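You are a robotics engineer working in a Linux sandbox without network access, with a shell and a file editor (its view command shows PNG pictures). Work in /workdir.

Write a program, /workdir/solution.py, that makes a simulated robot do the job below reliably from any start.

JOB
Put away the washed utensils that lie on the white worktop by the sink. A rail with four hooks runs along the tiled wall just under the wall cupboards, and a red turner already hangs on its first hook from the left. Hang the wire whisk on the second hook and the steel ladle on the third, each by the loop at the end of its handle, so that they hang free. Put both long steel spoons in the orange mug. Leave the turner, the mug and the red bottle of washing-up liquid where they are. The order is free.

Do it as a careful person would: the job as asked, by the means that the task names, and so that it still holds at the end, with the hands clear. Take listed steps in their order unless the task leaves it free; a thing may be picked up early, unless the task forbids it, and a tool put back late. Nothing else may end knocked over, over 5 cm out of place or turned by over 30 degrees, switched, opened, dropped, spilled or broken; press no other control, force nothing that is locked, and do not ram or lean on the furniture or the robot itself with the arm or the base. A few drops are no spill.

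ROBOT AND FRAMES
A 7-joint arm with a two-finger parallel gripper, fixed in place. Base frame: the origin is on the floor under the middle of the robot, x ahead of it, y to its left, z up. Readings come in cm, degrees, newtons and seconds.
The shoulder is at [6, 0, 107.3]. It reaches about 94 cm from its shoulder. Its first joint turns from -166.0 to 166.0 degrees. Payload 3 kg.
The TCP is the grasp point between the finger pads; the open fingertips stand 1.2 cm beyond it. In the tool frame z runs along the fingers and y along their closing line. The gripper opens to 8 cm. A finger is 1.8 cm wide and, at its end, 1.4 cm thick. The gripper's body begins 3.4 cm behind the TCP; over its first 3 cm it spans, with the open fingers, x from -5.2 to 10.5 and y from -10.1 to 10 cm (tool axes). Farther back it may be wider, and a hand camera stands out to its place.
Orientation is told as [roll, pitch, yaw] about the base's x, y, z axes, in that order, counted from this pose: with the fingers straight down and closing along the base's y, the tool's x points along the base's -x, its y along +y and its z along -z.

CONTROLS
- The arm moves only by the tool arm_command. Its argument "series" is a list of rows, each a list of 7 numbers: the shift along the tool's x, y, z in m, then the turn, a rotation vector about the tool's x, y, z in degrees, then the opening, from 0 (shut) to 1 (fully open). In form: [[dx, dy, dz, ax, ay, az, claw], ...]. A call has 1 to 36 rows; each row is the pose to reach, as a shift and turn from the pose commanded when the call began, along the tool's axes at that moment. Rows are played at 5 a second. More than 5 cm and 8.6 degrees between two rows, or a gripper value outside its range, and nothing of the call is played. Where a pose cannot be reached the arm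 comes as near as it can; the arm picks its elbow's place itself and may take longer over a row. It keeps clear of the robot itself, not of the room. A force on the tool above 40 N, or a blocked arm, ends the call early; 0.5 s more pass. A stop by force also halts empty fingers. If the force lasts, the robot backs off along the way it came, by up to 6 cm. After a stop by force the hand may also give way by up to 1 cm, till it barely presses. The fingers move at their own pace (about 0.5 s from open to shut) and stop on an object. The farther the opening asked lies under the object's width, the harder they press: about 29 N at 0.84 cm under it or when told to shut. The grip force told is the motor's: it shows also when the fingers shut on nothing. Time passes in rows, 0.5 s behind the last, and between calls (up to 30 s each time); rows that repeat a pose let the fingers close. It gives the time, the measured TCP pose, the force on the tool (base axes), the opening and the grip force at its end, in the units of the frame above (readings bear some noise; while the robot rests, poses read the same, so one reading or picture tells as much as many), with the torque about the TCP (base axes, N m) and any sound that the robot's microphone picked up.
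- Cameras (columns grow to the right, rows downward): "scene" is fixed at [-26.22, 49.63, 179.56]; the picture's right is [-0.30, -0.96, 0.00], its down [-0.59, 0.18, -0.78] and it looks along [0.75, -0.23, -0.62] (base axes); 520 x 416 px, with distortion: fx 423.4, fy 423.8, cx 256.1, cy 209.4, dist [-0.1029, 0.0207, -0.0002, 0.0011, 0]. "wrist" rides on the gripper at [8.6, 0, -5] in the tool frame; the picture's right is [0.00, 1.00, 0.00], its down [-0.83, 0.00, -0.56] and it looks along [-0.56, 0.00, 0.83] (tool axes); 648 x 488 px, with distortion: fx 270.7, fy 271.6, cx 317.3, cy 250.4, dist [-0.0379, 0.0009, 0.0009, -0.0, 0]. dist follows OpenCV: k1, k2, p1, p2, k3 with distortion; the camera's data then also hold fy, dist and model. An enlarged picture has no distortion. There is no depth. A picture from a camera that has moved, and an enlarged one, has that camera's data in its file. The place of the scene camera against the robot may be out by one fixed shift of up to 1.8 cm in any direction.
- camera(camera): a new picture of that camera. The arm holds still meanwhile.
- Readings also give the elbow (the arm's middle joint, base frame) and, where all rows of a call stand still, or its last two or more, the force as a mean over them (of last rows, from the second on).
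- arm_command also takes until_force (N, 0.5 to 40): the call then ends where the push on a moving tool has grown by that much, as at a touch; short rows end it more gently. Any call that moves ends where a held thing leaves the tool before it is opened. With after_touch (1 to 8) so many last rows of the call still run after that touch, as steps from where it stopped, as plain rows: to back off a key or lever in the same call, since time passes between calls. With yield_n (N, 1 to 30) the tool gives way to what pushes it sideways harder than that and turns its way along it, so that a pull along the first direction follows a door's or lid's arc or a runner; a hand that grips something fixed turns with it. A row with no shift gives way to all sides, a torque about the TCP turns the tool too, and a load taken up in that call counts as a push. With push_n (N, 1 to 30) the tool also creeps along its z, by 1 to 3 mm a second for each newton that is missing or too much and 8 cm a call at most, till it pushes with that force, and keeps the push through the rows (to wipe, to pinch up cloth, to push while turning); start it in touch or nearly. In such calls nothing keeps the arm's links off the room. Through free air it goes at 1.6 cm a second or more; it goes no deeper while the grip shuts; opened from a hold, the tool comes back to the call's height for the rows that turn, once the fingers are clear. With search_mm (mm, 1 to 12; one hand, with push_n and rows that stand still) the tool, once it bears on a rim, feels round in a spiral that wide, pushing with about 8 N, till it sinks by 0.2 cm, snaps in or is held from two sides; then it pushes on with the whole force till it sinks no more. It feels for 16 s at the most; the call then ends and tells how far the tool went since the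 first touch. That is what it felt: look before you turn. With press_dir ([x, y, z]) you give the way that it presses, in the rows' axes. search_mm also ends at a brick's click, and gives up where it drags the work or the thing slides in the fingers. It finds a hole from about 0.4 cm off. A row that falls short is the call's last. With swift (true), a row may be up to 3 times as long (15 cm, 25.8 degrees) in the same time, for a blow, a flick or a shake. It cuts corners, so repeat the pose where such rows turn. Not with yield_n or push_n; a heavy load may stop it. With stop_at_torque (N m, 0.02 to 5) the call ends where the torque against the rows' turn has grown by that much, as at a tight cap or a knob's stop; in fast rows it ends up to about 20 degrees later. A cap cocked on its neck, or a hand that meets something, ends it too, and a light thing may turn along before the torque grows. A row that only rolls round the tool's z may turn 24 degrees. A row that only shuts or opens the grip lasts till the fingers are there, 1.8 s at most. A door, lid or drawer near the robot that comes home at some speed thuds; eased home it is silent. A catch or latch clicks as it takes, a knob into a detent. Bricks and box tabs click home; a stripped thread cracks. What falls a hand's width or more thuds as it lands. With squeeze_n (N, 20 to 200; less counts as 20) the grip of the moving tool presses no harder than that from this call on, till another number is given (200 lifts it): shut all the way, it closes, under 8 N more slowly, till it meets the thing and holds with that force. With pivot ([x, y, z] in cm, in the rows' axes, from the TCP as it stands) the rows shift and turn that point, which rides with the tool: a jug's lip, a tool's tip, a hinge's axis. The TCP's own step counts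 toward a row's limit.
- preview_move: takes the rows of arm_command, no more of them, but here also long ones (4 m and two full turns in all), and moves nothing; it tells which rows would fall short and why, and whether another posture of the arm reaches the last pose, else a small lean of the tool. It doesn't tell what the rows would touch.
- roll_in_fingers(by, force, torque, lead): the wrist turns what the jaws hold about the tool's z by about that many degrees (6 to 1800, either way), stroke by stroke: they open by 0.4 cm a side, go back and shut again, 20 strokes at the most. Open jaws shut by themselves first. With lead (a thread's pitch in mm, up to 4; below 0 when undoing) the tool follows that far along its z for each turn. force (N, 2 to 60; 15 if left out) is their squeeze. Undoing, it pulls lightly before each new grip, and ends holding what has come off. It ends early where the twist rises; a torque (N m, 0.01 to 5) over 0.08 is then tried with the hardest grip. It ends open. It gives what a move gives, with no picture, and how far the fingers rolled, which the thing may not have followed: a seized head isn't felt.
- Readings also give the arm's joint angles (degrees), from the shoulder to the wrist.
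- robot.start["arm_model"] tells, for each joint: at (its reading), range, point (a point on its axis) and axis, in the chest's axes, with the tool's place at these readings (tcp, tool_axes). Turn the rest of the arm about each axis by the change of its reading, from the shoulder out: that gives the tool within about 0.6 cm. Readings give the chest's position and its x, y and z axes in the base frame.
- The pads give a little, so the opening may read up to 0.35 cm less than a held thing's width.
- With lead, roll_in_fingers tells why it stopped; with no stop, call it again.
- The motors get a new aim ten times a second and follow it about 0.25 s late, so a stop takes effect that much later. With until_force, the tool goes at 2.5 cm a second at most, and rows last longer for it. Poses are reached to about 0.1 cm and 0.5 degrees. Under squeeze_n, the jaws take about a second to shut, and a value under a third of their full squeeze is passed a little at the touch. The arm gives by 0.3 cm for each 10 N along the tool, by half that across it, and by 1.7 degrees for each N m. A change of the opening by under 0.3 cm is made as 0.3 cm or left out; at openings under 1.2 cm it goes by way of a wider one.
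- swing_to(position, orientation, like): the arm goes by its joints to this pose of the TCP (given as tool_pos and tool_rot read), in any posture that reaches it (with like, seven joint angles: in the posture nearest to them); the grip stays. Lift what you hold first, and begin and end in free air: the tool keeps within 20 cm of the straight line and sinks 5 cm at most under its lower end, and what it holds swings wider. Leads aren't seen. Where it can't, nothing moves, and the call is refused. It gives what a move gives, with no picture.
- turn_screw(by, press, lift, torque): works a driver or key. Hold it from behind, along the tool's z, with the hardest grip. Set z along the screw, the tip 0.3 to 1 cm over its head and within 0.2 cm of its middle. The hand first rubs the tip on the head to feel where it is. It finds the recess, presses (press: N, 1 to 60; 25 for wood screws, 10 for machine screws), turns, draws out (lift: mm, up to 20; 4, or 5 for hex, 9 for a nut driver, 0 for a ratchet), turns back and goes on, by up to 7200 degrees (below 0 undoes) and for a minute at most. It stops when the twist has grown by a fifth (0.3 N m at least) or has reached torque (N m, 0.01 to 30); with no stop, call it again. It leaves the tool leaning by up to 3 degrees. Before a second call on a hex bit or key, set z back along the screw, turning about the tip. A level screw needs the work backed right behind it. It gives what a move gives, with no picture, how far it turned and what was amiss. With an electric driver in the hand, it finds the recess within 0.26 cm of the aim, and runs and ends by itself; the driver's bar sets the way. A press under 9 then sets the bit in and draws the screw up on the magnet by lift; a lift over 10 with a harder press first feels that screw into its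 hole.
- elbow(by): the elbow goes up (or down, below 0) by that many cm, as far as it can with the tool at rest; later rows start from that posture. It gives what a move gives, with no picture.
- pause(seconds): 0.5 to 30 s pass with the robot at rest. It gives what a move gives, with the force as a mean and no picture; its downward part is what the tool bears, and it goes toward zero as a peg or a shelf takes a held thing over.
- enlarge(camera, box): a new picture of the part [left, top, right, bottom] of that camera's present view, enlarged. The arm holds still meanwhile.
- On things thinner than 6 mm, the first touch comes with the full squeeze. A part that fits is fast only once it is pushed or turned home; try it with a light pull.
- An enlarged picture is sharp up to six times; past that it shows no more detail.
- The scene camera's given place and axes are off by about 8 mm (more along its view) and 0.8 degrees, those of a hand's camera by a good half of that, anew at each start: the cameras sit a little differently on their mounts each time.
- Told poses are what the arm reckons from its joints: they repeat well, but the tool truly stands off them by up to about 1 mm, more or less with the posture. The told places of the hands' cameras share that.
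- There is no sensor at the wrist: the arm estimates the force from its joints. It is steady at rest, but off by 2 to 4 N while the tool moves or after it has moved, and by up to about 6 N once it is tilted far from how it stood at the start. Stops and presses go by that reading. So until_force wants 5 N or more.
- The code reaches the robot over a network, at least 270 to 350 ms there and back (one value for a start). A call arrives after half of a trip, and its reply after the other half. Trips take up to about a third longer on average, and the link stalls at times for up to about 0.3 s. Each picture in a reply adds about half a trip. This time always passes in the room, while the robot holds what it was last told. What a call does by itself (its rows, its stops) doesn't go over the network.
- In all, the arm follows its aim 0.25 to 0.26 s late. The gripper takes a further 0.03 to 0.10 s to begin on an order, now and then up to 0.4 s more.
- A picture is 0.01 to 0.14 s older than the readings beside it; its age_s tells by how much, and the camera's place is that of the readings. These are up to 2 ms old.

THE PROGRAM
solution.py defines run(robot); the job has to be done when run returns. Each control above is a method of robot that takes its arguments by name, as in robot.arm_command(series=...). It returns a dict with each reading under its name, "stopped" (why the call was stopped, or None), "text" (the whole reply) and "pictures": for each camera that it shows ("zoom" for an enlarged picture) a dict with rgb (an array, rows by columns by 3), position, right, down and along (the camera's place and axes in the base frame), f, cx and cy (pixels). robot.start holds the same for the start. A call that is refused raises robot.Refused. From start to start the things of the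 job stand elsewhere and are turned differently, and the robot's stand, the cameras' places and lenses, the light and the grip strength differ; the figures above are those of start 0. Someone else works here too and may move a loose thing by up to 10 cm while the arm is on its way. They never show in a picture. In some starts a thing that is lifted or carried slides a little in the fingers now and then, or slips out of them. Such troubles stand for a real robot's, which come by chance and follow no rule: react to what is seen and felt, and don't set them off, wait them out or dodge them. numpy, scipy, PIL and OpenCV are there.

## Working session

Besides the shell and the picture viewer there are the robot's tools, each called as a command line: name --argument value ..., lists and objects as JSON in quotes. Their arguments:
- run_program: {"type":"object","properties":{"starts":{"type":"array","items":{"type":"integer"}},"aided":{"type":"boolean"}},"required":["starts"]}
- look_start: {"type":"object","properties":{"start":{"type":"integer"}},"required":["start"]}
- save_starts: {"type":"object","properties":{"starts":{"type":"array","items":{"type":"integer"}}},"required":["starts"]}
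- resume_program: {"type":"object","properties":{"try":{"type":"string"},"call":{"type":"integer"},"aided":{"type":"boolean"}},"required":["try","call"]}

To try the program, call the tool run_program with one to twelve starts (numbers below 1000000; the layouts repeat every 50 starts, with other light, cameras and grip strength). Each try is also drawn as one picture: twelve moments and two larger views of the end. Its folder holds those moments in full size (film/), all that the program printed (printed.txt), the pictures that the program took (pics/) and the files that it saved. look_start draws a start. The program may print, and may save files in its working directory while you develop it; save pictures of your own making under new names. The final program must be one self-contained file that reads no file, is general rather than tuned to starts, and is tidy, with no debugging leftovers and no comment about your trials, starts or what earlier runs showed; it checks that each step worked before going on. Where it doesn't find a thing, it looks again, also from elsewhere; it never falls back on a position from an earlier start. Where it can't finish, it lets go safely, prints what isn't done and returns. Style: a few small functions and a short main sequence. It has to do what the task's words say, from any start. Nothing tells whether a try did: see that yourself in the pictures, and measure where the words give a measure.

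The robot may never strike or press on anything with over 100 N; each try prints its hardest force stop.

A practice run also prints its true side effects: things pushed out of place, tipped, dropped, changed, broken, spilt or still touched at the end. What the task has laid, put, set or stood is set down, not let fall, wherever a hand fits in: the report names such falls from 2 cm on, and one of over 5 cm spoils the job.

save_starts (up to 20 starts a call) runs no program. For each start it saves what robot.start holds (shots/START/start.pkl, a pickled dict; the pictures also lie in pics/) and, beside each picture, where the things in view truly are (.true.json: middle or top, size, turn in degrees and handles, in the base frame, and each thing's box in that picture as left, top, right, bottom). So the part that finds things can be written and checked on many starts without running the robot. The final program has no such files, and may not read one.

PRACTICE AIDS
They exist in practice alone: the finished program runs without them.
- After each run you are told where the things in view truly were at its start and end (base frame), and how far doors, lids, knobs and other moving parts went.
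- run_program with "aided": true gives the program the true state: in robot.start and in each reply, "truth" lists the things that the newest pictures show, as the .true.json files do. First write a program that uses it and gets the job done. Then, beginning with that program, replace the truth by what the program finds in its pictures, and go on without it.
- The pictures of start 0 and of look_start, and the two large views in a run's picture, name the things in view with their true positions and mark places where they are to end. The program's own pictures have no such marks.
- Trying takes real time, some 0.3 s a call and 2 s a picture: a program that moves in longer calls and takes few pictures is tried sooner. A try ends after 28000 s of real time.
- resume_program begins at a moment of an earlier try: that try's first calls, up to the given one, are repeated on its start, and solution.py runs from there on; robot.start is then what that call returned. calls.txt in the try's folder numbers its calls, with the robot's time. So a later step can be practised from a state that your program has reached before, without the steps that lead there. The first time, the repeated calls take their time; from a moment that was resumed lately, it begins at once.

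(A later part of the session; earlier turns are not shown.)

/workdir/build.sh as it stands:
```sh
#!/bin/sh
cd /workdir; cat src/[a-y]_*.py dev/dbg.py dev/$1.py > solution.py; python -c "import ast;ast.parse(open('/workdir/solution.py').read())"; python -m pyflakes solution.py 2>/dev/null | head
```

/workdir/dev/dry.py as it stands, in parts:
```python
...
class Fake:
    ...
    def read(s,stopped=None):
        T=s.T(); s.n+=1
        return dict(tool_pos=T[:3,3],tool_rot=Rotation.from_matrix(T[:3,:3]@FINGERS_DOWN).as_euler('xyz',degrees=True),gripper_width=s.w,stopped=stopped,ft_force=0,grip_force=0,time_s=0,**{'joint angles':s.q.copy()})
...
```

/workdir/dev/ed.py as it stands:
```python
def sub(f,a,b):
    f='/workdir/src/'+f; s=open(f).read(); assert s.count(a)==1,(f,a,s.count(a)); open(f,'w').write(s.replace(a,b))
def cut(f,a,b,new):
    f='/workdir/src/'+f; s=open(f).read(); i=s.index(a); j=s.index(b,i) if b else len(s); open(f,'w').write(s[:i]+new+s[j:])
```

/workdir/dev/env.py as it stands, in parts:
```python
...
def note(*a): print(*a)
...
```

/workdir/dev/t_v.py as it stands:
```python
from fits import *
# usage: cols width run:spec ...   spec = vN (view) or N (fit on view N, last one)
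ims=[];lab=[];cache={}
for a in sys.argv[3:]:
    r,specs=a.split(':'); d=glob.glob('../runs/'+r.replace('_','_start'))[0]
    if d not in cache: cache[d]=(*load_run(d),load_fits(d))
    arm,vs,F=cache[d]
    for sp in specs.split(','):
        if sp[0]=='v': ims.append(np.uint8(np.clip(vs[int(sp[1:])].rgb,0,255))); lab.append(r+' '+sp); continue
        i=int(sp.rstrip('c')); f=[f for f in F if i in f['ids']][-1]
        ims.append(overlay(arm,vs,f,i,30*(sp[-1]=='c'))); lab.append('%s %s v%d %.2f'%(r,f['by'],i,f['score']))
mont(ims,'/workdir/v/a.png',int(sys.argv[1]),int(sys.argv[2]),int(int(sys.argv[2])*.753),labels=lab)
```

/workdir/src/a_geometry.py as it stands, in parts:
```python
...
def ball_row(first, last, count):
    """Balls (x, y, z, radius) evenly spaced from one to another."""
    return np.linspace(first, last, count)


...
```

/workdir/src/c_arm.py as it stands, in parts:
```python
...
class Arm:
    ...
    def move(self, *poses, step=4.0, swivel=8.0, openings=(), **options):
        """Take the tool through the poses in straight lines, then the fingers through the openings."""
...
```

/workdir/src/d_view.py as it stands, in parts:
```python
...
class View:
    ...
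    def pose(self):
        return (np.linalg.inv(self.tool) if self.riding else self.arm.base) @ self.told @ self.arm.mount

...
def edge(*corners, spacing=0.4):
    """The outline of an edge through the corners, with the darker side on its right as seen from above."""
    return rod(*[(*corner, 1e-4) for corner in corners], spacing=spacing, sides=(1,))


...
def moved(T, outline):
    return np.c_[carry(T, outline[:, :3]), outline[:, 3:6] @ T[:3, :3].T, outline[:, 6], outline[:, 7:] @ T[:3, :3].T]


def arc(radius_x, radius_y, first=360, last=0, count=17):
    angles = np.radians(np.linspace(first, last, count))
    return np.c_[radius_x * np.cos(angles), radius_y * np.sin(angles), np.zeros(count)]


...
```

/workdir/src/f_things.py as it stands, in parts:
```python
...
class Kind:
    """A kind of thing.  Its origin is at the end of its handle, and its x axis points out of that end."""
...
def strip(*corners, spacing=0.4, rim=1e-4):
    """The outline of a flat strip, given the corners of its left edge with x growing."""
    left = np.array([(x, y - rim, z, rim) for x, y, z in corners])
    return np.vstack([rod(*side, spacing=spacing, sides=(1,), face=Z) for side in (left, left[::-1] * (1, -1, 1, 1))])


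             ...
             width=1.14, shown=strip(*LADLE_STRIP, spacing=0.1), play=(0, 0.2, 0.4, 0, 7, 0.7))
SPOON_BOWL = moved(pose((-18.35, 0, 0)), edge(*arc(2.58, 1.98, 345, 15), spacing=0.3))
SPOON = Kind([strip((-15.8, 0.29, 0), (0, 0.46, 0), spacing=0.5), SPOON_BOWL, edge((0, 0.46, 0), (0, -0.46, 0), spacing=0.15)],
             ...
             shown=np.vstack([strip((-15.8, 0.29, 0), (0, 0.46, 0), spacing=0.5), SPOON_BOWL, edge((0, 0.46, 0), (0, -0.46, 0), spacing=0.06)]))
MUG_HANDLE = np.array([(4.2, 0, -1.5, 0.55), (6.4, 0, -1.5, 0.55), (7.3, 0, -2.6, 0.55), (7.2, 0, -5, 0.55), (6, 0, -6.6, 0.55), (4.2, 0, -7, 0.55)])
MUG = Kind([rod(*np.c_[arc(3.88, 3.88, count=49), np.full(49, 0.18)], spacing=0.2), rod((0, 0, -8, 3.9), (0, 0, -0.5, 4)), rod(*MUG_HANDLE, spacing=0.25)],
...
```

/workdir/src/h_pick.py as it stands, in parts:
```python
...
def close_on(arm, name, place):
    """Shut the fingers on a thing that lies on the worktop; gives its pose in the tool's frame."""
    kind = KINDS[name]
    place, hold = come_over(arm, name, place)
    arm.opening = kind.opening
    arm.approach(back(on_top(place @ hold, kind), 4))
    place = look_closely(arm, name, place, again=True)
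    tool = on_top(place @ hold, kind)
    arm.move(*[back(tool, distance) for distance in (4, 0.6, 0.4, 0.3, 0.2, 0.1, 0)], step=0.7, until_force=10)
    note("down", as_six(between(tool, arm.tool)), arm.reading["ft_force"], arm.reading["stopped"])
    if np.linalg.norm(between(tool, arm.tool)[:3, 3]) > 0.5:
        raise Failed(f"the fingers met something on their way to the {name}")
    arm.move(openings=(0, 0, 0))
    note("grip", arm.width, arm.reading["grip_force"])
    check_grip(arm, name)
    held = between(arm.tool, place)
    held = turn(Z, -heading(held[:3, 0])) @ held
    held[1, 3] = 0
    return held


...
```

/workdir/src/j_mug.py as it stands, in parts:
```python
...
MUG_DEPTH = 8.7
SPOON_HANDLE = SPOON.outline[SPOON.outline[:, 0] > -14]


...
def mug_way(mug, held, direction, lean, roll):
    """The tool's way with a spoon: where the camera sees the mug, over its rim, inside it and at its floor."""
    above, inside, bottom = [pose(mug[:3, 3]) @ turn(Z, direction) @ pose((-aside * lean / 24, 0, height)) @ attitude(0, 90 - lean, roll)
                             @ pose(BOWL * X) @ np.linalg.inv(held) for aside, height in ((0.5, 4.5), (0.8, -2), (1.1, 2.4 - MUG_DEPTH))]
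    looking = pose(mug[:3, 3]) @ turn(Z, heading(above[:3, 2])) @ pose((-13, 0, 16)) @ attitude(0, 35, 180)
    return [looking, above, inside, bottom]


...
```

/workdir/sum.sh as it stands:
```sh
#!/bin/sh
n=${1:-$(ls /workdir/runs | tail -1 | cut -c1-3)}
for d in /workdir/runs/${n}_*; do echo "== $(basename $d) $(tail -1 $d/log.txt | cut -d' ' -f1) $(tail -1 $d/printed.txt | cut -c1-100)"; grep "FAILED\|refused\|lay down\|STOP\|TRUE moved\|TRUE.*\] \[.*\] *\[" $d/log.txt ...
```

```bash
cd /workdir/dev && cat > /tmp/e11.py <<'E'
from ed import *
cut('f_things.py','SPOON_BOWL =','MUG_HANDLE =','''SPOON_HANDLE = strip((-15.8, 0.29, 0), (0, 0.46, 0), spacing=0.5)
SPOON = Kind([SPOON_HANDLE, moved(pose((-18.35, 0, 0)), edge(*arc(2.58, 1.98, 345, 15), spacing=0.3)), edge((0, 0.46, 0), (0, -0.46, 0), spacing=0.15)],
             [ball_row((-0.4, 0, 0, 0.5), (-15.4, 0, 0, 0.5), 16), np.c_[arc(1.8, 1.2, count=9) - (18.35, 0, 0), np.full(9, 0.8)]],
             [(0.3, 1.2, 0)], width=0.82, play=(0.5, 0.2, 0, 0, 0, 0.8),
             shown=np.vstack([SPOON_HANDLE, edge((0, 0.46, 0), (0, -0.46, 0), spacing=0.06)]))
''')
sub('j_mug.py','SPOON_HANDLE = SPOON.outline[SPOON.outline[:, 0] > -14]\n','STICKING_OUT = SPOON.outline[SPOON.outline[:, 0] > -14]\n')
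s=open('/workdir/src/j_mug.py').read().replace('SPOON_HANDLE','STICKING_OUT'); open('/workdir/src/j_mug.py','w').write(s)
sub('j_mug.py','((0.5, 4.5), (0.8, -2), (1.1, 2.4 - MUG_DEPTH))','((0.3, 4.5), (0.5, -2), (0.8, 2.4 - MUG_DEPTH))')
sub('h_pick.py','''    arm.move(openings=(0, 0, 0))
    note("grip"''','''    with contextlib.suppress(Failed):                  # fingers that rub on the worktop can jolt the arm to a stop
        arm.move(openings=[0])
    arm.move(openings=(0, 0))
    note("grip"''')
E
./py /tmp/e11.py; grep -n "shown" ../src/*.py | cut -c1-200; grep -B12 -A3 "STOP pick" ../runs/038_start103/log.txt | cut -c1-160;  grep -h "lowered\|tug" ../runs/038_*/log.txt | cut -c1-120 | grep "\] *\["
```

```text
../src/f_things.py:8:    def __init__(self, outline, balls, rests, width=0.0, shown=None, play=None):
../src/f_things.py:12:        self.shown, self.play = shown, play            # the outline that shows in the hand, and the slips that it can tell
../src/f_things.py:24:             [(0.98, 4.1, 0)], width=2.08, shown=rod((-5, 0, 0, 1.04), (-1.1, 0, 0, 1.04), spacing=0.1), play=(0, 0.15, 0, 0, 0, 0.4))
../src/f_things.py:35:             width=1.14, shown=strip(*LADLE_STRIP, spacing=0.1), play=(0, 0.2, 0.4, 0, 7, 0.7))
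../src/f_things.py:40:             shown=np.vstack([SPOON_HANDLE, edge((0, 0.46, 0), (0, -0.46, 0), spacing=0.06)]))
../src/f_things.py:80:    shown = sum(view.sample(view.mask, carry(place, outline[None, :, :3]))[0].astype(float) for view in views)
../src/f_things.py:81:    scores = sum(view.edge_fit(outline, place[None], 1.1, 0.5, 1)[0] for view in views) / np.maximum(shown, 1)
../src/f_things.py:106:    shown = np.array([view.sample(view.mask, grid) * bare * (grid[..., 0] > FRONT) for view in views])
../src/f_things.py:109:    patches = ndimage.gaussian_filter((shown * dark).sum(0) / np.maximum(shown.sum(0), 1), 6)
../src/h_pick.py:117:    view = arm.look(carry(arm.tool @ held, [*kind.shown[:, :3], *[X] * (kind is WHISK)]), 1).in_hand()
../src/h_pick.py:120:    found, score = fit([view], moved(between(pinch, facing), kind.shown), pinch, kind.play, 1.2, flipped=1, toll=0.01)
[20/72] spot first spoon 0.78 [-33.   -53.84] -91.13
[20/76] spot second spoon 0.72 [-43.19 -42.36] 52.74
[20/80] spot whisk 0.63 [-22.5  -13.04] 0.39
[96/235] hook whisk 0.86 [  0.07  -0.1  142.47] [5, 6]
[110/267] close whisk 0.88 [ 0.1   0.19  0.01 -0.02  0.    0.32] 0.00 7
[119/289] close whisk 0.59 [-0.14 -0.87 -0.01  0.25 -0.   -3.45] 0.00 9
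[119/293] loop 0.64 [-22.51 -12.86  92.1 ] -162.79 [8, 10]
[137/329] close whisk 0.80 [  0.17   0.    -0.11 -17.15  -0.15  -0.83] 0.00 11
[142/341] close whisk 0.78 [ -0.     0.07  -0.02 -17.23   0.03   0.23] 0.00 12
[147/349] down [-0.02 -0.05  0.01 -0.18  0.04  0.05] [-0.5, 0.8, 0.4] None
[148/354] grip 1.94 28.50
[150/359]    TRUE in hand pick [-4.43 -0.05 -2.51  2.5  -0.03  1.69] 
[151/362] STOP pick stopped in row 3: the held thing left the tool; the commanded pose is now the measured one [0.6, 0.6, -0.9] [  80.3  -17.1  -81.2  140.9  -2
[151/362]    TRUE in hand pick [-7.12  0.64  4.21 -0.2   0.55  8.44] [-2.69  0.68  6.72 -2.7   0.58  6.75]
[151/362] FAILED the arm stopped: stopped in row 3: the held thing left the tool; the commanded pose is now the measured one
[179/437] spot mug 0.49 [-52.08 -78.66] 99.11
[198/532] lowered 0 [-1.41  0.07  0.98] [-2.3, -0.5, -2.0] None
[200/538] tug [-1.63  0.07  0.89] [-2.7, 1.6, -2.5] stopped in row 7: the force on the tool changed by as much as was as
[326/863] lowered 0 [0.08 0.89 0.83] [0.0, -2.1, -1.2] stopped in row 14: the force on the tool changed by as much as wa
[336/824] lowered 0 [-1.44  0.04  0.99] [1.1, 2.3, -1.8] None
[338/831] tug [-1.55  0.06  0.94] [3.7, 4.3, -2.3] stopped in row 6: the force on the tool changed by as much as was ask
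[462/1153] lowered 0 [-0.01  0.77  0.96] [-0.6, -3.0, -3.8] stopped in row 13: the force on the tool changed by as much 
[192/524] lowered 0 [-1.37  0.04  1.09] [-3.7, 0.3, -2.8] None
[194/531] tug [-1.45  0.04  0.94] [-2.9, 0.9, -2.6] stopped in row 5: the force on the tool changed by as much as was as
[318/853] lowered 0 [0.02 0.74 0.72] [-5.4, 0.9, -5.6] stopped in row 15: the force on the tool changed by as much as wa
[170/474] lowered 0 [-1.33 -0.02  0.96] [1.6, 1.0, -1.1] None
[172/479] tug [-1.48 -0.04  0.89] [1.4, 1.8, -2.9] stopped in row 5: the force on the tool changed by as much as was ask
[285/755] lowered 0 [-0.09  0.93  0.82] [2.1, -2.0, -2.0] stopped in row 15: the force on the tool changed by as much as
[471/1155] lowered 0 [-0.01  0.63  1.15] [-0.2, -1.8, 0.4] stopped in row 12: the force on the tool changed by as much a
[180/474] lowered 0 [-1.41  0.03  1.01] [-4.5, 0.0, -1.1] None
[182/481] tug [-1.59  0.09  1.  ] [-5.8, 1.6, -1.4] stopped in row 5: the force on the tool changed by as much as was as
[306/792] lowered 0 [0.04 0.71 0.94] [-5.4, 0.9, 1.4] stopped in row 14: the force on the tool changed by as much as was
```

```bash
cd /workdir/dev && (./py dry.py 8 10 1 3 & ./py dry.py 10 12 1 3; wait) 2>&1 | cut -c1-250; cd ..; ./build.sh full
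```

```text
8  28s 261 calls OK {} ['slide second spoon']
10  29s 255 calls OK {} []
9  21s 249 calls OK {} ['slide first spoon', 'slide second spoon']
11  42s 255 calls OK {} ['slide first spoon']
```

run_program --starts '[112,127,129,131,133,135,137,139]' --aided true

```text
start 112: the program ran to its end; ended at 560 s after 300 calls; force stops 0; side effects: none; picture: runs/039_start112/film.png
truly, at the start (base frame, cm): long spoon middle [55.7, 14.8, 91.2], turned -134.0 degrees; mug middle [66.5, 17.9, 95.6], turned -48.0 degrees; whisk middle [38.8, 44.6, 93.7], turned 50.0 degrees; second utensil rail hook top [54.1, 75.3, 142.5], turned -45.0 degrees; ladle middle [45.3, 32.5, 95.4], turned -135.0 degrees; third utensil rail hook top [61.2, 68.2, 142.5], turned -45.0 degrees; long spoon middle [53.4, 20.2, 91.2], turned -135.0 degrees
truly, at the end (base frame, cm): long spoon middle [67.7, 17.8, 99.9], turned 78.0 degrees; mug middle [66.5, 18.0, 95.6], turned -48.0 degrees; whisk middle [52.8, 75.0, 128.3], turned -39.0 degrees; second utensil rail hook top [54.1, 75.3, 142.5], turned -45.0 degrees; ladle middle [62.8, 67.5, 127.5], turned 113.0 degrees; third utensil rail hook top [61.2, 68.2, 142.5], turned -45.0 degrees; long spoon middle [68.6, 18.4, 100.0], turned 78.0 degrees; waste dryer lid middle [84.0, 26.0, 113.8], turned to -0.0 degrees (shut 0.0, open 95.0); food waste dryer start key middle [74.5, 20.1, 98.0], slid to -0.0 (shut 0.0, open 0.2); food waste dryer stop key middle [78.0, 16.5, 98.0], slid to -0.0 (shut 0.0, open 0.2); food waste dryer middle [84.1, 26.2, 101.0], turned -45.0 degrees; purifier temperature dial middle [80.5, -3.6, 122.5], turned to -0.0 degrees (shut 0.0, open 120.0); washing-up liquid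 middle [78.5, 46.0, 102.2], turned -45.0 degrees; purifier full cup key middle [86.7, -8.7, 122.0], slid to -0.0 (shut 0.0, open 0.2); hot water unlock key middle [86.7, -8.7, 119.0], slid to -0.0 (shut 0.0, open 0.2); purifier half cup key middle [86.7, -8.7, 125.0], slid to -0.0 (shut 0.0, open 0.2)
truly, parts that move: food waste dryer start key slides from 0 (shut) to 2 (open) mm: -0 at the start, -0 to -0 on the way, -0 at the end; tap spout turns from 0 (shut) to 60 (open) degrees: 0 at the start, 0 to 0 on the way, 0 at the end; waste dryer lid turns from 0 (shut) to 95 (open) degrees: -0 at the start, -0 to -0 on the way, -0 at the end; purifier temperature dial turns from 0 (shut) to 120 (open) degrees: -0 at the start, -0 to -0 on the way, -0 at the end; food waste dryer stop key slides from 0 (shut) to 2 (open) mm: -0 at the start, -0 to -0 on the way, -0 at the end; purifier half cup key slides from 0 (shut) to 2 (open) mm: -0 at the start, -0 to -0 on the way, -0 at the end; purifier full cup key slides from 0 (shut) to 2 (open) mm: -0 at the start, -0 to -0 on the way, -0 at the end; hot water unlock key slides from 0 (shut) to 2 (open) mm: -0 at the start, -0 to -0 on the way, -0 at the end
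All is put away.

start 127: the program ran to its end; ended at 600 s after 297 calls; force stops 0; side effects: none; picture: runs/039_start127/film.png
truly, at the start (base frame, cm): long spoon middle [61.9, -10.3, 91.2], turned 51.0 degrees; mug middle [79.0, -20.0, 95.6], turned -5.0 degrees; whisk middle [44.5, 26.2, 93.7], turned -135.0 degrees; ladle middle [52.3, 18.4, 95.4], turned -135.0 degrees; long spoon middle [63.3, 7.2, 91.2], turned 72.0 degrees
truly, at the end (base frame, cm): long spoon middle [79.0, -22.8, 100.1], turned 37.0 degrees; mug middle [79.0, -20.0, 95.6], turned -5.0 degrees; whisk middle [59.9, 60.9, 128.3], turned -39.0 degrees; ladle middle [69.9, 53.3, 127.5], turned 113.0 degrees; long spoon middle [77.5, -23.0, 99.9], turned 34.0 degrees; purifier temperature dial middle [87.6, -17.7, 122.5], turned to -0.0 degrees (shut 0.0, open 120.0); purifier full cup key middle [93.8, -22.9, 122.0], slid to -0.0 (shut 0.0, open 0.2); hot water unlock key middle [93.8, -22.9, 119.0], slid to -0.0 (shut 0.0, open 0.2); purifier half cup key middle [93.8, -22.9, 125.0], slid to -0.0 (shut 0.0, open 0.2); food waste dryer stop key middle [85.1, 2.4, 98.0], slid to -0.0 (shut 0.0, open 0.2); food waste dryer start key middle [81.6, 5.9, 98.0], slid to -0.0 (shut 0.0, open 0.2); waste dryer lid middle [91.1, 11.9, 113.8], turned to -0.0 degrees (shut 0.0, open 95.0)
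truly, parts that move: tap spout turns from 0 (shut) to 60 (open) degrees: 0 at the start, 0 to 0 on the way, 0 at the end; waste dryer lid turns from 0 (shut) to 95 (open) degrees: -0 at the start, -0 to -0 on the way, -0 at the end; purifier temperature dial turns from 0 (shut) to 120 (open) degrees: -0 at the start, -0 to -0 on the way, -0 at the end; purifier half cup key slides from 0 (shut) to 2 (open) mm: -0 at the start, -0 to -0 on the way, -0 at the end; purifier full cup key slides from 0 (shut) to 2 (open) mm: -0 at the start, -0 to -0 on the way, -0 at the end; hot water unlock key slides from 0 (shut) to 2 (open) mm: -0 at the start, -0 to -0 on the way, -0 at the end; food waste dryer start key slides from 0 (shut) to 2 (open) mm: -0 at the start, -0 to -0 on the way, -0 at the end; food waste dryer stop key slides from 0 (shut) to 2 (open) mm: -0 at the start, -0 to -0 on the way, -0 at the end
All is put away.

start 129: the program ran to its end; ended at 695 s after 374 calls; force stops 0; side effects: none; picture: runs/039_start129/film.png
truly, at the start (base frame, cm): long spoon middle [64.0, 18.8, 91.2], turned 162.0 degrees; mug middle [63.8, -16.8, 95.6], turned -163.0 degrees; whisk middle [37.5, 26.2, 93.7], turned -135.0 degrees; ladle middle [45.3, 18.4, 95.4], turned -135.0 degrees; long spoon middle [55.2, 1.8, 91.2], turned -159.0 degrees
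truly, at the end (base frame, cm): long spoon middle [68.0, -18.5, 99.7], turned 44.0 degrees; mug middle [63.9, -16.8, 95.6], turned -163.0 degrees; whisk middle [52.8, 60.7, 128.3], turned -46.0 degrees; ladle middle [62.7, 53.2, 127.5], turned 117.0 degrees; long spoon middle [67.3, -17.9, 101.3], turned 44.0 degrees; purifier temperature dial middle [80.5, -17.7, 122.5], turned to -0.0 degrees (shut 0.0, open 120.0); purifier full cup key middle [86.7, -22.9, 122.0], slid to -0.0 (shut 0.0, open 0.2); hot water unlock key middle [86.7, -22.9, 119.0], slid to -0.0 (shut 0.0, open 0.2); purifier half cup key middle [86.7, -22.9, 125.0], slid to -0.0 (shut 0.0, open 0.2); food waste dryer stop key middle [78.0, 2.4, 98.0], slid to -0.0 (shut 0.0, open 0.2); waste dryer lid middle [84.0, 11.9, 113.8], turned to -0.0 degrees (shut 0.0, open 95.0)
truly, parts that move: tap spout turns from 0 (shut) to 60 (open) degrees: 0 at the start, 0 to 0 on the way, 0 at the end; waste dryer lid turns from 0 (shut) to 95 (open) degrees: -0 at the start, -0 to -0 on the way, -0 at the end; food waste dryer start key slides from 0 (shut) to 2 (open) mm: -0 at the start, -0 to -0 on the way, -0 at the end; food waste dryer stop key slides from 0 (shut) to 2 (open) mm: -0 at the start, -0 to -0 on the way, -0 at the end; purifier temperature dial turns from 0 (shut) to 120 (open) degrees: -0 at the start, -0 to -0 on the way, -0 at the end; purifier half cup key slides from 0 (shut) to 2 (open) mm: -0 at the start, -0 to -0 on the way, -0 at the end; purifier full cup key slides from 0 (shut) to 2 (open) mm: -0 at the start, -0 to -0 on the way, -0 at the end; hot water unlock key slides from 0 (shut) to 2 (open) mm: -0 at the start, -0 to -0 on the way, -0 at the end
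Trouble: the whisk is no longer where it was seen
All is put away.

start 131: the program ran to its end; ended at 552 s after 292 calls; force stops 0; side effects: none; picture: runs/039_start131/film.png
truly, at the start (base frame, cm): long spoon middle [41.7, 14.9, 91.2], turned -135.0 degrees; mug middle [49.0, -3.6, 95.6], turned -157.0 degrees; whisk middle [21.8, 43.1, 93.7], turned -140.0 degrees; ladle middle [31.1, 32.5, 95.4], turned -135.0 degrees; third utensil rail hook top [47.0, 68.2, 142.5], turned -45.0 degrees; long spoon middle [49.2, 20.3, 91.2], turned -122.0 degrees
truly, at the end (base frame, cm): long spoon middle [52.4, -4.6, 101.0], turned 46.0 degrees; mug middle [49.0, -3.6, 95.6], turned -157.0 degrees; whisk middle [38.7, 75.0, 128.3], turned -39.0 degrees; ladle middle [48.5, 67.2, 127.5], turned 119.0 degrees; long spoon middle [53.0, -5.3, 99.8], turned 46.0 degrees; purifier temperature dial middle [66.4, -3.6, 122.5], turned to -0.0 degrees (shut 0.0, open 120.0); hot water unlock key middle [72.6, -8.7, 119.0], slid to -0.0 (shut 0.0, open 0.2); purifier full cup key middle [72.6, -8.7, 122.0], slid to -0.0 (shut 0.0, open 0.2); purifier half cup key middle [72.6, -8.7, 125.0], slid to -0.0 (shut 0.0, open 0.2); food waste dryer stop key middle [63.9, 16.5, 98.0], slid to -0.0 (shut 0.0, open 0.2); food waste dryer start key middle [60.3, 20.1, 98.0], slid to -0.0 (shut 0.0, open 0.2); waste dryer lid middle [69.8, 26.0, 113.8], turned to -0.0 degrees (shut 0.0, open 95.0); food waste dryer middle [70.0, 26.2, 101.0], turned -45.0 degrees
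truly, parts that move: waste dryer lid turns from 0 (shut) to 95 (open) degrees: -0 at the start, -0 to -0 on the way, -0 at the end; food waste dryer start key slides from 0 (shut) to 2 (open) mm: -0 at the start, -0 to -0 on the way, -0 at the end; purifier temperature dial turns from 0 (shut) to 120 (open) degrees: -0 at the start, -0 to -0 on the way, -0 at the end; food waste dryer stop key slides from 0 (shut) to 2 (open) mm: -0 at the start, -0 to -0 on the way, -0 at the end; purifier half cup key slides from 0 (shut) to 2 (open) mm: -0 at the start, -0 to -0 on the way, -0 at the end; purifier full cup key slides from 0 (shut) to 2 (open) mm: -0 at the start, -0 to -0 on the way, -0 at the end; hot water unlock key slides from 0 (shut) to 2 (open) mm: -0 at the start, -0 to -0 on the way, -0 at the end; tap spout turns from 0 (shut) to 60 (open) degrees: 0 at the start, 0 to 0 on the way, 0 at the end
All is put away.

start 133: the program ran to its end; ended at 551 s after 280 calls; force stops 0; side effects: none; picture: runs/039_start133/film.png
truly, at the start (base frame, cm): long spoon middle [52.8, 9.7, 91.2], turned 39.0 degrees; mug middle [75.3, -3.3, 95.6], turned 143.0 degrees; whisk middle [41.5, 36.4, 93.7], turned 45.0 degrees; ladle middle [45.3, 25.5, 95.4], turned -135.0 degrees; third utensil rail hook top [61.2, 61.2, 142.5], turned -45.0 degrees; long spoon middle [55.1, -6.3, 91.2], turned 40.0 degrees
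truly, at the end (base frame, cm): long spoon middle [74.7, -6.8, 99.8], turned -19.0 degrees; mug middle [75.4, -3.3, 95.6], turned 142.0 degrees; whisk middle [52.8, 67.9, 128.3], turned -39.0 degrees; ladle middle [62.7, 60.1, 127.5], turned 119.0 degrees; long spoon middle [75.7, -7.8, 100.1], turned -17.0 degrees; purifier temperature dial middle [80.5, -10.7, 122.5], turned to -0.0 degrees (shut 0.0, open 120.0); hot water unlock key middle [86.7, -15.8, 119.0], slid to -0.0 (shut 0.0, open 0.2); purifier full cup key middle [86.7, -15.8, 122.0], slid to -0.0 (shut 0.0, open 0.2); purifier half cup key middle [86.7, -15.8, 125.0], slid to -0.0 (shut 0.0, open 0.2); food waste dryer stop key middle [78.0, 9.5, 98.0], slid to -0.0 (shut 0.0, open 0.2); food waste dryer start key middle [74.5, 13.0, 98.0], slid to -0.0 (shut 0.0, open 0.2); waste dryer lid middle [84.0, 19.0, 113.8], turned to -0.0 degrees (shut 0.0, open 95.0); food waste dryer middle [84.1, 19.1, 101.0], turned -45.0 degrees
truly, parts that move: waste dryer lid turns from 0 (shut) to 95 (open) degrees: -0 at the start, -0 to -0 on the way, -0 at the end; food waste dryer start key slides from 0 (shut) to 2 (open) mm: -0 at the start, -0 to -0 on the way, -0 at the end; purifier temperature dial turns from 0 (shut) to 120 (open) degrees: -0 at the start, -0 to -0 on the way, -0 at the end; purifier half cup key slides from 0 (shut) to 2 (open) mm: -0 at the start, -0 to -0 on the way, -0 at the end; purifier full cup key slides from 0 (shut) to 2 (open) mm: -0 at the start, -0 to -0 on the way, -0 at the end; hot water unlock key slides from 0 (shut) to 2 (open) mm: -0 at the start, -0 to -0 on the way, -0 at the end; food waste dryer stop key slides from 0 (shut) to 2 (open) mm: -0 at the start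, -0 to -0 on the way, -0 at the end; tap spout turns from 0 (shut) to 60 (open) degrees: 0 at the start, 0 to 0 on the way, 0 at the end
All is put away.

start 135: the program ran to its end; ended at 1555 s after 821 calls; force stops 0; side effects: none; picture: runs/039_start135/film.png
truly, at the start (base frame, cm): long spoon middle [46.8, -4.2, 91.2], turned -134.0 degrees; mug middle [70.2, -15.1, 95.6], turned -2.0 degrees; whisk middle [36.6, 31.9, 93.7], turned 47.0 degrees; second utensil rail hook top [50.5, 64.7, 142.5], turned -45.0 degrees; ladle middle [41.7, 21.9, 95.4], turned -135.0 degrees; third utensil rail hook top [57.6, 57.6, 142.5], turned -45.0 degrees; long spoon middle [59.9, 8.7, 91.2], turned 44.0 degrees
truly, at the end (base frame, cm): long spoon middle [68.1, -18.5, 100.1], turned -6.0 degrees; mug middle [70.2, -15.1, 95.6], turned -2.0 degrees; whisk middle [49.3, 64.4, 128.3], turned -40.0 degrees; second utensil rail hook top [50.5, 64.7, 142.5], turned -45.0 degrees; ladle middle [59.2, 56.6, 127.5], turned 119.0 degrees; third utensil rail hook top [57.6, 57.6, 142.5], turned -45.0 degrees; long spoon middle [67.4, -17.7, 100.0], turned -3.0 degrees; purifier temperature dial middle [77.0, -14.2, 122.5], turned to -0.0 degrees (shut 0.0, open 120.0); purifier full cup key middle [83.2, -19.3, 122.0], slid to -0.0 (shut 0.0, open 0.2); hot water unlock key middle [83.2, -19.3, 119.0], slid to -0.0 (shut 0.0, open 0.2); purifier half cup key middle [83.2, -19.3, 125.0], slid to -0.0 (shut 0.0, open 0.2); food waste dryer stop key middle [74.5, 5.9, 98.0], slid to -0.0 (shut 0.0, open 0.2); food waste dryer start key middle [71.0, 9.5, 98.0], slid to -0.0 (shut 0.0, open 0.2); waste dryer lid middle [80.5, 15.4, 113.8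], turned to -0.0 degrees (shut 0.0, open 95.0); food waste dryer middle [80.6, 15.6, 101.0], turned -45.0 degrees
truly, parts that move: waste dryer lid turns from 0 (shut) to 95 (open) degrees: -0 at the start, -0 to -0 on the way, -0 at the end; food waste dryer start key slides from 0 (shut) to 2 (open) mm: -0 at the start, -0 to -0 on the way, -0 at the end; purifier temperature dial turns from 0 (shut) to 120 (open) degrees: -0 at the start, -0 to -0 on the way, -0 at the end; food waste dryer stop key slides from 0 (shut) to 2 (open) mm: -0 at the start, -0 to -0 on the way, -0 at the end; purifier half cup key slides from 0 (shut) to 2 (open) mm: -0 at the start, -0 to -0 on the way, -0 at the end; purifier full cup key slides from 0 (shut) to 2 (open) mm: -0 at the start, -0 to -0 on the way, -0 at the end; hot water unlock key slides from 0 (shut) to 2 (open) mm: -0 at the start, -0 to -0 on the way, -0 at the end; tap spout turns from 0 (shut) to 60 (open) degrees: 0 at the start, 0 to 0 on the way, 0 at the end
Trouble: the whisk has shifted in the fingers
Trouble: the whisk has shifted in the fingers
Trouble: the arm stopped: stopped in row 3: the held thing left the tool; the commanded pose is now the measured one
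Trouble: the arm stopped: stopped in row 3: the held thing left the tool; the commanded pose is now the measured one
Trouble: the arm can't get there
All is put away.

start 137: the program ran to its end; ended at 1214 s after 541 calls; force stops 0; side effects: none; picture: runs/039_start137/film.png
truly, at the start (base frame, cm): long spoon middle [55.8, 0.7, 91.2], turned -135.0 degrees; mug middle [78.1, -21.2, 95.6], turned -34.0 degrees; whisk middle [35.6, 25.4, 93.7], turned -129.0 degrees; ladle middle [45.3, 18.4, 95.4], turned -135.0 degrees; third utensil rail hook top [61.2, 54.1, 142.5], turned -45.0 degrees; long spoon middle [55.0, -14.2, 91.2], turned -131.0 degrees
truly, at the end (base frame, cm): long spoon middle [78.9, -21.8, 100.0], turned 57.0 degrees; mug middle [78.1, -21.2, 95.6], turned -34.0 degrees; whisk middle [52.9, 60.9, 128.3], turned -39.0 degrees; second utensil rail hook top [54.1, 61.2, 142.5], turned -45.0 degrees; ladle middle [62.9, 53.2, 127.5], turned 111.0 degrees; third utensil rail hook top [61.2, 54.1, 142.5], turned -45.0 degrees; long spoon middle [79.5, -22.1, 100.1], turned 53.0 degrees; purifier temperature dial middle [80.5, -17.7, 122.5], turned to -0.0 degrees (shut 0.0, open 120.0); purifier half cup key middle [86.7, -22.9, 125.0], slid to -0.0 (shut 0.0, open 0.2); purifier full cup key middle [86.7, -22.9, 122.0], slid to -0.0 (shut 0.0, open 0.2); hot water unlock key middle [86.7, -22.9, 119.0], slid to -0.0 (shut 0.0, open 0.2); food waste dryer start key middle [74.5, 5.9, 98.0], slid to -0.0 (shut 0.0, open 0.2); food waste dryer stop key middle [78.0, 2.4, 98.0], slid to -0.0 (shut 0.0, open 0.2)
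truly, parts that move: waste dryer lid turns from 0 (shut) to 95 (open) degrees: -0 at the start, -0 to -0 on the way, -0 at the end; purifier temperature dial turns from 0 (shut) to 120 (open) degrees: -0 at the start, -0 to -0 on the way, -0 at the end; food waste dryer start key slides from 0 (shut) to 2 (open) mm: -0 at the start, -0 to -0 on the way, -0 at the end; food waste dryer stop key slides from 0 (shut) to 2 (open) mm: -0 at the start, -0 to -0 on the way, -0 at the end; purifier half cup key slides from 0 (shut) to 2 (open) mm: -0 at the start, -0 to -0 on the way, -0 at the end; purifier full cup key slides from 0 (shut) to 2 (open) mm: -0 at the start, -0 to -0 on the way, -0 at the end; hot water unlock key slides from 0 (shut) to 2 (open) mm: -0 at the start, -0 to -0 on the way, -0 at the end; tap spout turns from 0 (shut) to 60 (open) degrees: 0 at the start, 0 to 0 on the way, 0 at the end
Not put away: first spoon, second spoon

start 139: the program ran to its end; ended at 532 s after 284 calls; force stops 0; side effects: none; picture: runs/039_start139/film.png
truly, at the start (base frame, cm): long spoon middle [48.7, 7.8, 91.2], turned -135.0 degrees; mug middle [62.4, -17.5, 95.6], turned 131.0 degrees; whisk middle [32.9, 34.7, 93.7], turned 46.0 degrees; ladle middle [38.2, 25.5, 95.4], turned -135.0 degrees; long spoon middle [40.7, 2.0, 91.2], turned 23.0 degrees
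truly, at the end (base frame, cm): long spoon middle [66.1, -21.5, 100.1], turned 45.0 degrees; mug middle [62.4, -17.6, 95.6], turned 131.0 degrees; whisk middle [45.8, 67.9, 128.3], turned -40.0 degrees; ladle middle [55.6, 60.2, 127.5], turned 117.0 degrees; long spoon middle [65.8, -20.8, 100.3], turned 45.0 degrees; purifier temperature dial middle [73.5, -10.7, 122.5], turned to -0.0 degrees (shut 0.0, open 120.0); purifier full cup key middle [79.7, -15.8, 122.0], slid to -0.0 (shut 0.0, open 0.2); hot water unlock key middle [79.7, -15.8, 119.0], slid to -0.0 (shut 0.0, open 0.2); purifier half cup key middle [79.7, -15.8, 125.0], slid to -0.0 (shut 0.0, open 0.2); food waste dryer stop key middle [71.0, 9.5, 98.0], slid to -0.0 (shut 0.0, open 0.2); food waste dryer start key middle [67.4, 13.0, 98.0], slid to -0.0 (shut 0.0, open 0.2); waste dryer lid middle [76.9, 19.0, 113.8], turned to -0.0 degrees (shut 0.0, open 95.0); food waste dryer middle [77.1, 19.1, 101.0], turned -45.0 degrees
truly, parts that move: purifier temperature dial turns from 0 (shut) to 120 (open) degrees: -0 at the start, -0 to -0 on the way, -0 at the end; food waste dryer start key slides from 0 (shut) to 2 (open) mm: -0 at the start, -0 to -0 on the way, -0 at the end; food waste dryer stop key slides from 0 (shut) to 2 (open) mm: -0 at the start, -0 to -0 on the way, -0 at the end; waste dryer lid turns from 0 (shut) to 95 (open) degrees: -0 at the start, -0 to -0 on the way, -0 at the end; tap spout turns from 0 (shut) to 60 (open) degrees: 0 at the start, 0 to 0 on the way, 0 at the end; purifier half cup key slides from 0 (shut) to 2 (open) mm: -0 at the start, -0 to -0 on the way, -0 at the end; purifier full cup key slides from 0 (shut) to 2 (open) mm: -0 at the start, -0 to -0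 on the way, -0 at the end; hot water unlock key slides from 0 (shut) to 2 (open) mm: -0 at the start, -0 to -0 on the way, -0 at the end
All is put away.
```

```bash
cd /workdir; grep -v TRUE runs/039_start137/log.txt | sed -n '/mug plan/,$p' | cut -c1-130 | head -60; ./sum.sh 039 | cut -c1-170
```

```text
[362/1086] mug plan (270, 24, 60) 19 [ 57.39  20.43 -93.59 111.12  57.79  59.06 102.2 ]
[371/1112] held first spoon 0.74 [-0.   -0.04  0.    0.    0.   -0.5 ] 0.73 31
[371/1116] close mug 0.69 [ 0.22 -0.05  0.    0.   -0.    7.82] 0.00 32
[382/1141] lowered 0 0.13 [2.2, -2.6, 6.1] None 0.73
[395/1166] stands 1.02 -96.30 [-0.   -0.   -0.27  0.   -1.32 -1.44] 33
[404/1181] close second spoon 0.74 [-0.26 -0.31 -0.01 -0.   -0.    0.06] 0.00 34
[404/1181] end -0.22 1.00
[409/1190] close second spoon 0.89 [-0.    0.06 -0.    0.02 -0.   -0.74] 0.00 35
[409/1190] end -0.05 0.00
[413/1196] down [-0.08  0.01 -0.15 -0.01 -0.1  -0.08] [0.0, -0.7, 3.8] None
[416/1202] grip 0.73 40.70
[419/1213] held second spoon 1.02 [-0.01 -0.01 -0.    0.   -0.   -0.05] 0.73 36
[419/1214] mug plan (270, 24, 60) 29 [ 52.71   2.07 -80.6  112.85  37.33  47.18 112.83]
[429/1237] held second spoon 1.10 [ 0.35  0.05  0.    0.   -0.   -0.38] 0.73 37
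[429/1241] close mug 0.69 [-0.02  0.05  0.    0.   -0.   -0.62] 0.00 38
[440/1267] lowered 0 0.00 [1.7, -1.1, 1.7] None 0.73
[453/1293] stands 0.88 -76.01 [ 0.03  0.03  0.3  -0.    1.51  1.32] 39
[468/1323] hangs whisk 0.71 40
[473/1333] hangs ladle 0.77 41
[497/1394] spot mug 0.36 [-41.34 -73.42] 139.19
[497/1407] spot mug 0.36 [-41.35 -73.41] 139.59
[497/1416] spot first spoon 0.33 [  5.55 -12.05] 88.58
[497/1424] spot second spoon 0.33 [  5.6  -11.97] 88.20
[538/1493] hangs whisk 0.72 47
[542/1501] hangs ladle 0.73 48
[564/1551] spot mug 0.45 [-40.88 -73.53] -86.80
[564/1556] spot first spoon 0.15 [-37.67 -90.38] -72.89
[564/1560] spot second spoon 0.17 [-32.62 -92.76] -61.82
[564/1565] spot mug 0.45 [-40.88 -73.53] -86.93
[564/1569] spot first spoon 0.08 [-64.4  -20.83] -135.94
[564/1574] spot second spoon 0.10 [-63.76 -20.95] -136.17
[611/1649] hangs whisk 0.69 53
[614/1656] hangs ladle 0.76 54
[640/1715] spot mug 0.38 [-41.34 -73.35] 118.40
[640/1721] spot first spoon 0.31 [  5.55 -34.5 ] -88.33
[640/1726] spot second spoon 0.35 [  5.61 -37.87] -88.01
[640/1732] spot mug 0.38 [-41.34 -73.35] 118.62
[640/1738] spot first spoon 0.35 [  5.66 -37.86] -87.73
[640/1743] spot second spoon 0.30 [  5.55 -35.35] -88.23
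[683/1814] hangs whisk 0.71 60
[687/1821] hangs ladle 0.75 61
[706/1860] spot mug 0.44 [-40.9 -73.6] -85.59
[706/1865] spot first spoon 0.19 [-33.12 -93.26] -64.59
[706/1869] spot second spoon 0.18 [-32.54 -93.54] -62.37
[706/1873] spot mug 0.45 [-40.9  -73.59] -82.34
[706/1878] spot first spoon 0.10 [-64.24 -21.36] -136.20
[706/1882] spot second spoon 0.10 [-64.24 -21.36] -136.20
[751/1944] hangs whisk 0.72 66
[754/1950] hangs ladle 0.76 67
[780/2002] spot mug 0.50 [-41.35 -73.42] -80.76
[780/2007] spot first spoon 0.30 [  5.43 -12.23] 88.15
[780/2012] spot second spoon 0.29 [  5.47 -35.2 ] -88.01
[780/2018] spot mug 0.50 [-41.35 -73.42] -80.74
[780/2023] spot first spoon 0.29 [  5.45 -35.21] -88.04
[780/2027] spot second spoon 0.29 [  5.45 -35.19] -88.02
[824/2086] hangs whisk 0.74 73
[829/2094] hangs ladle 0.75 74
[852/2139] spot mug 0.47 [-40.9  -73.52] -86.18
[852/2144] spot first spoon 0.19 [-31.91 -93.44] -60.58
[852/2149] spot second spoon 0.18 [-32.62 -93.66] -62.95
== 039_start112 [559/1439] All is put away.
== 039_start127 [599/1495] All is put away.
== 039_start129 [694/1715] All is put away.
[144/411] FAILED the whisk is no longer where it was seen
== 039_start131 [551/1472] All is put away.
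== 039_start133 [550/1416] All is put away.
== 039_start135 [1555/3285] All is put away.
[183/562] FAILED the whisk has shifted in the fingers
[186/568] lay down whisk [-12.   -14.    91.98   0.     4.1    0.  ]
[522/1411] FAILED the whisk has shifted in the fingers
[524/1417] lay down whisk [-12.   -14.    91.98   0.     4.1    0.  ]
[573/1514] refused [  2.39 -15.86  59.55 136.08  13.17  -7.12 -98.39] [  8.59 -19.54  53.83 136.43  24.47 -10.08 -94.51] [  9.2 -19.7  51.5 137.3  14.5 -10.2 -85.6]
[869/2068] STOP pick stopped in row 3: the held thing left the tool; the commanded pose is now the measured one [0.3, -0.3, 1.5] [  60.6  -17.3  -33.1  156.6  -14.3   36.
[869/2068] FAILED the arm stopped: stopped in row 3: the held thing left the tool; the commanded pose is now the measured one
[1011/2305] STOP pick stopped in row 3: the held thing left the tool; the commanded pose is now the measured one [2.1, 0.0, 1.6] [  57.4  -16.5  -29.7  156.6  -12.5   36.
[1011/2305] FAILED the arm stopped: stopped in row 3: the held thing left the tool; the commanded pose is now the measured one
[1314/2853] FAILED the arm can't get there
== 039_start137 [1213/2861] Not put away: first spoon, second spoon
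== 039_start139 [532/1421] All is put away.
```

```bash
cd /workdir/dev && grep -h "spot mug" ../runs/039_start137/log.txt | head -2;  ./py t_v.py 3 600 039_137:v44,v45,32,v51,v52,v39
```

```text
[21/51] spot mug 0.49 [-40.87 -73.58] -86.42
[21/126] spot mug 0.49 [-40.87 -73.59] -86.28
```

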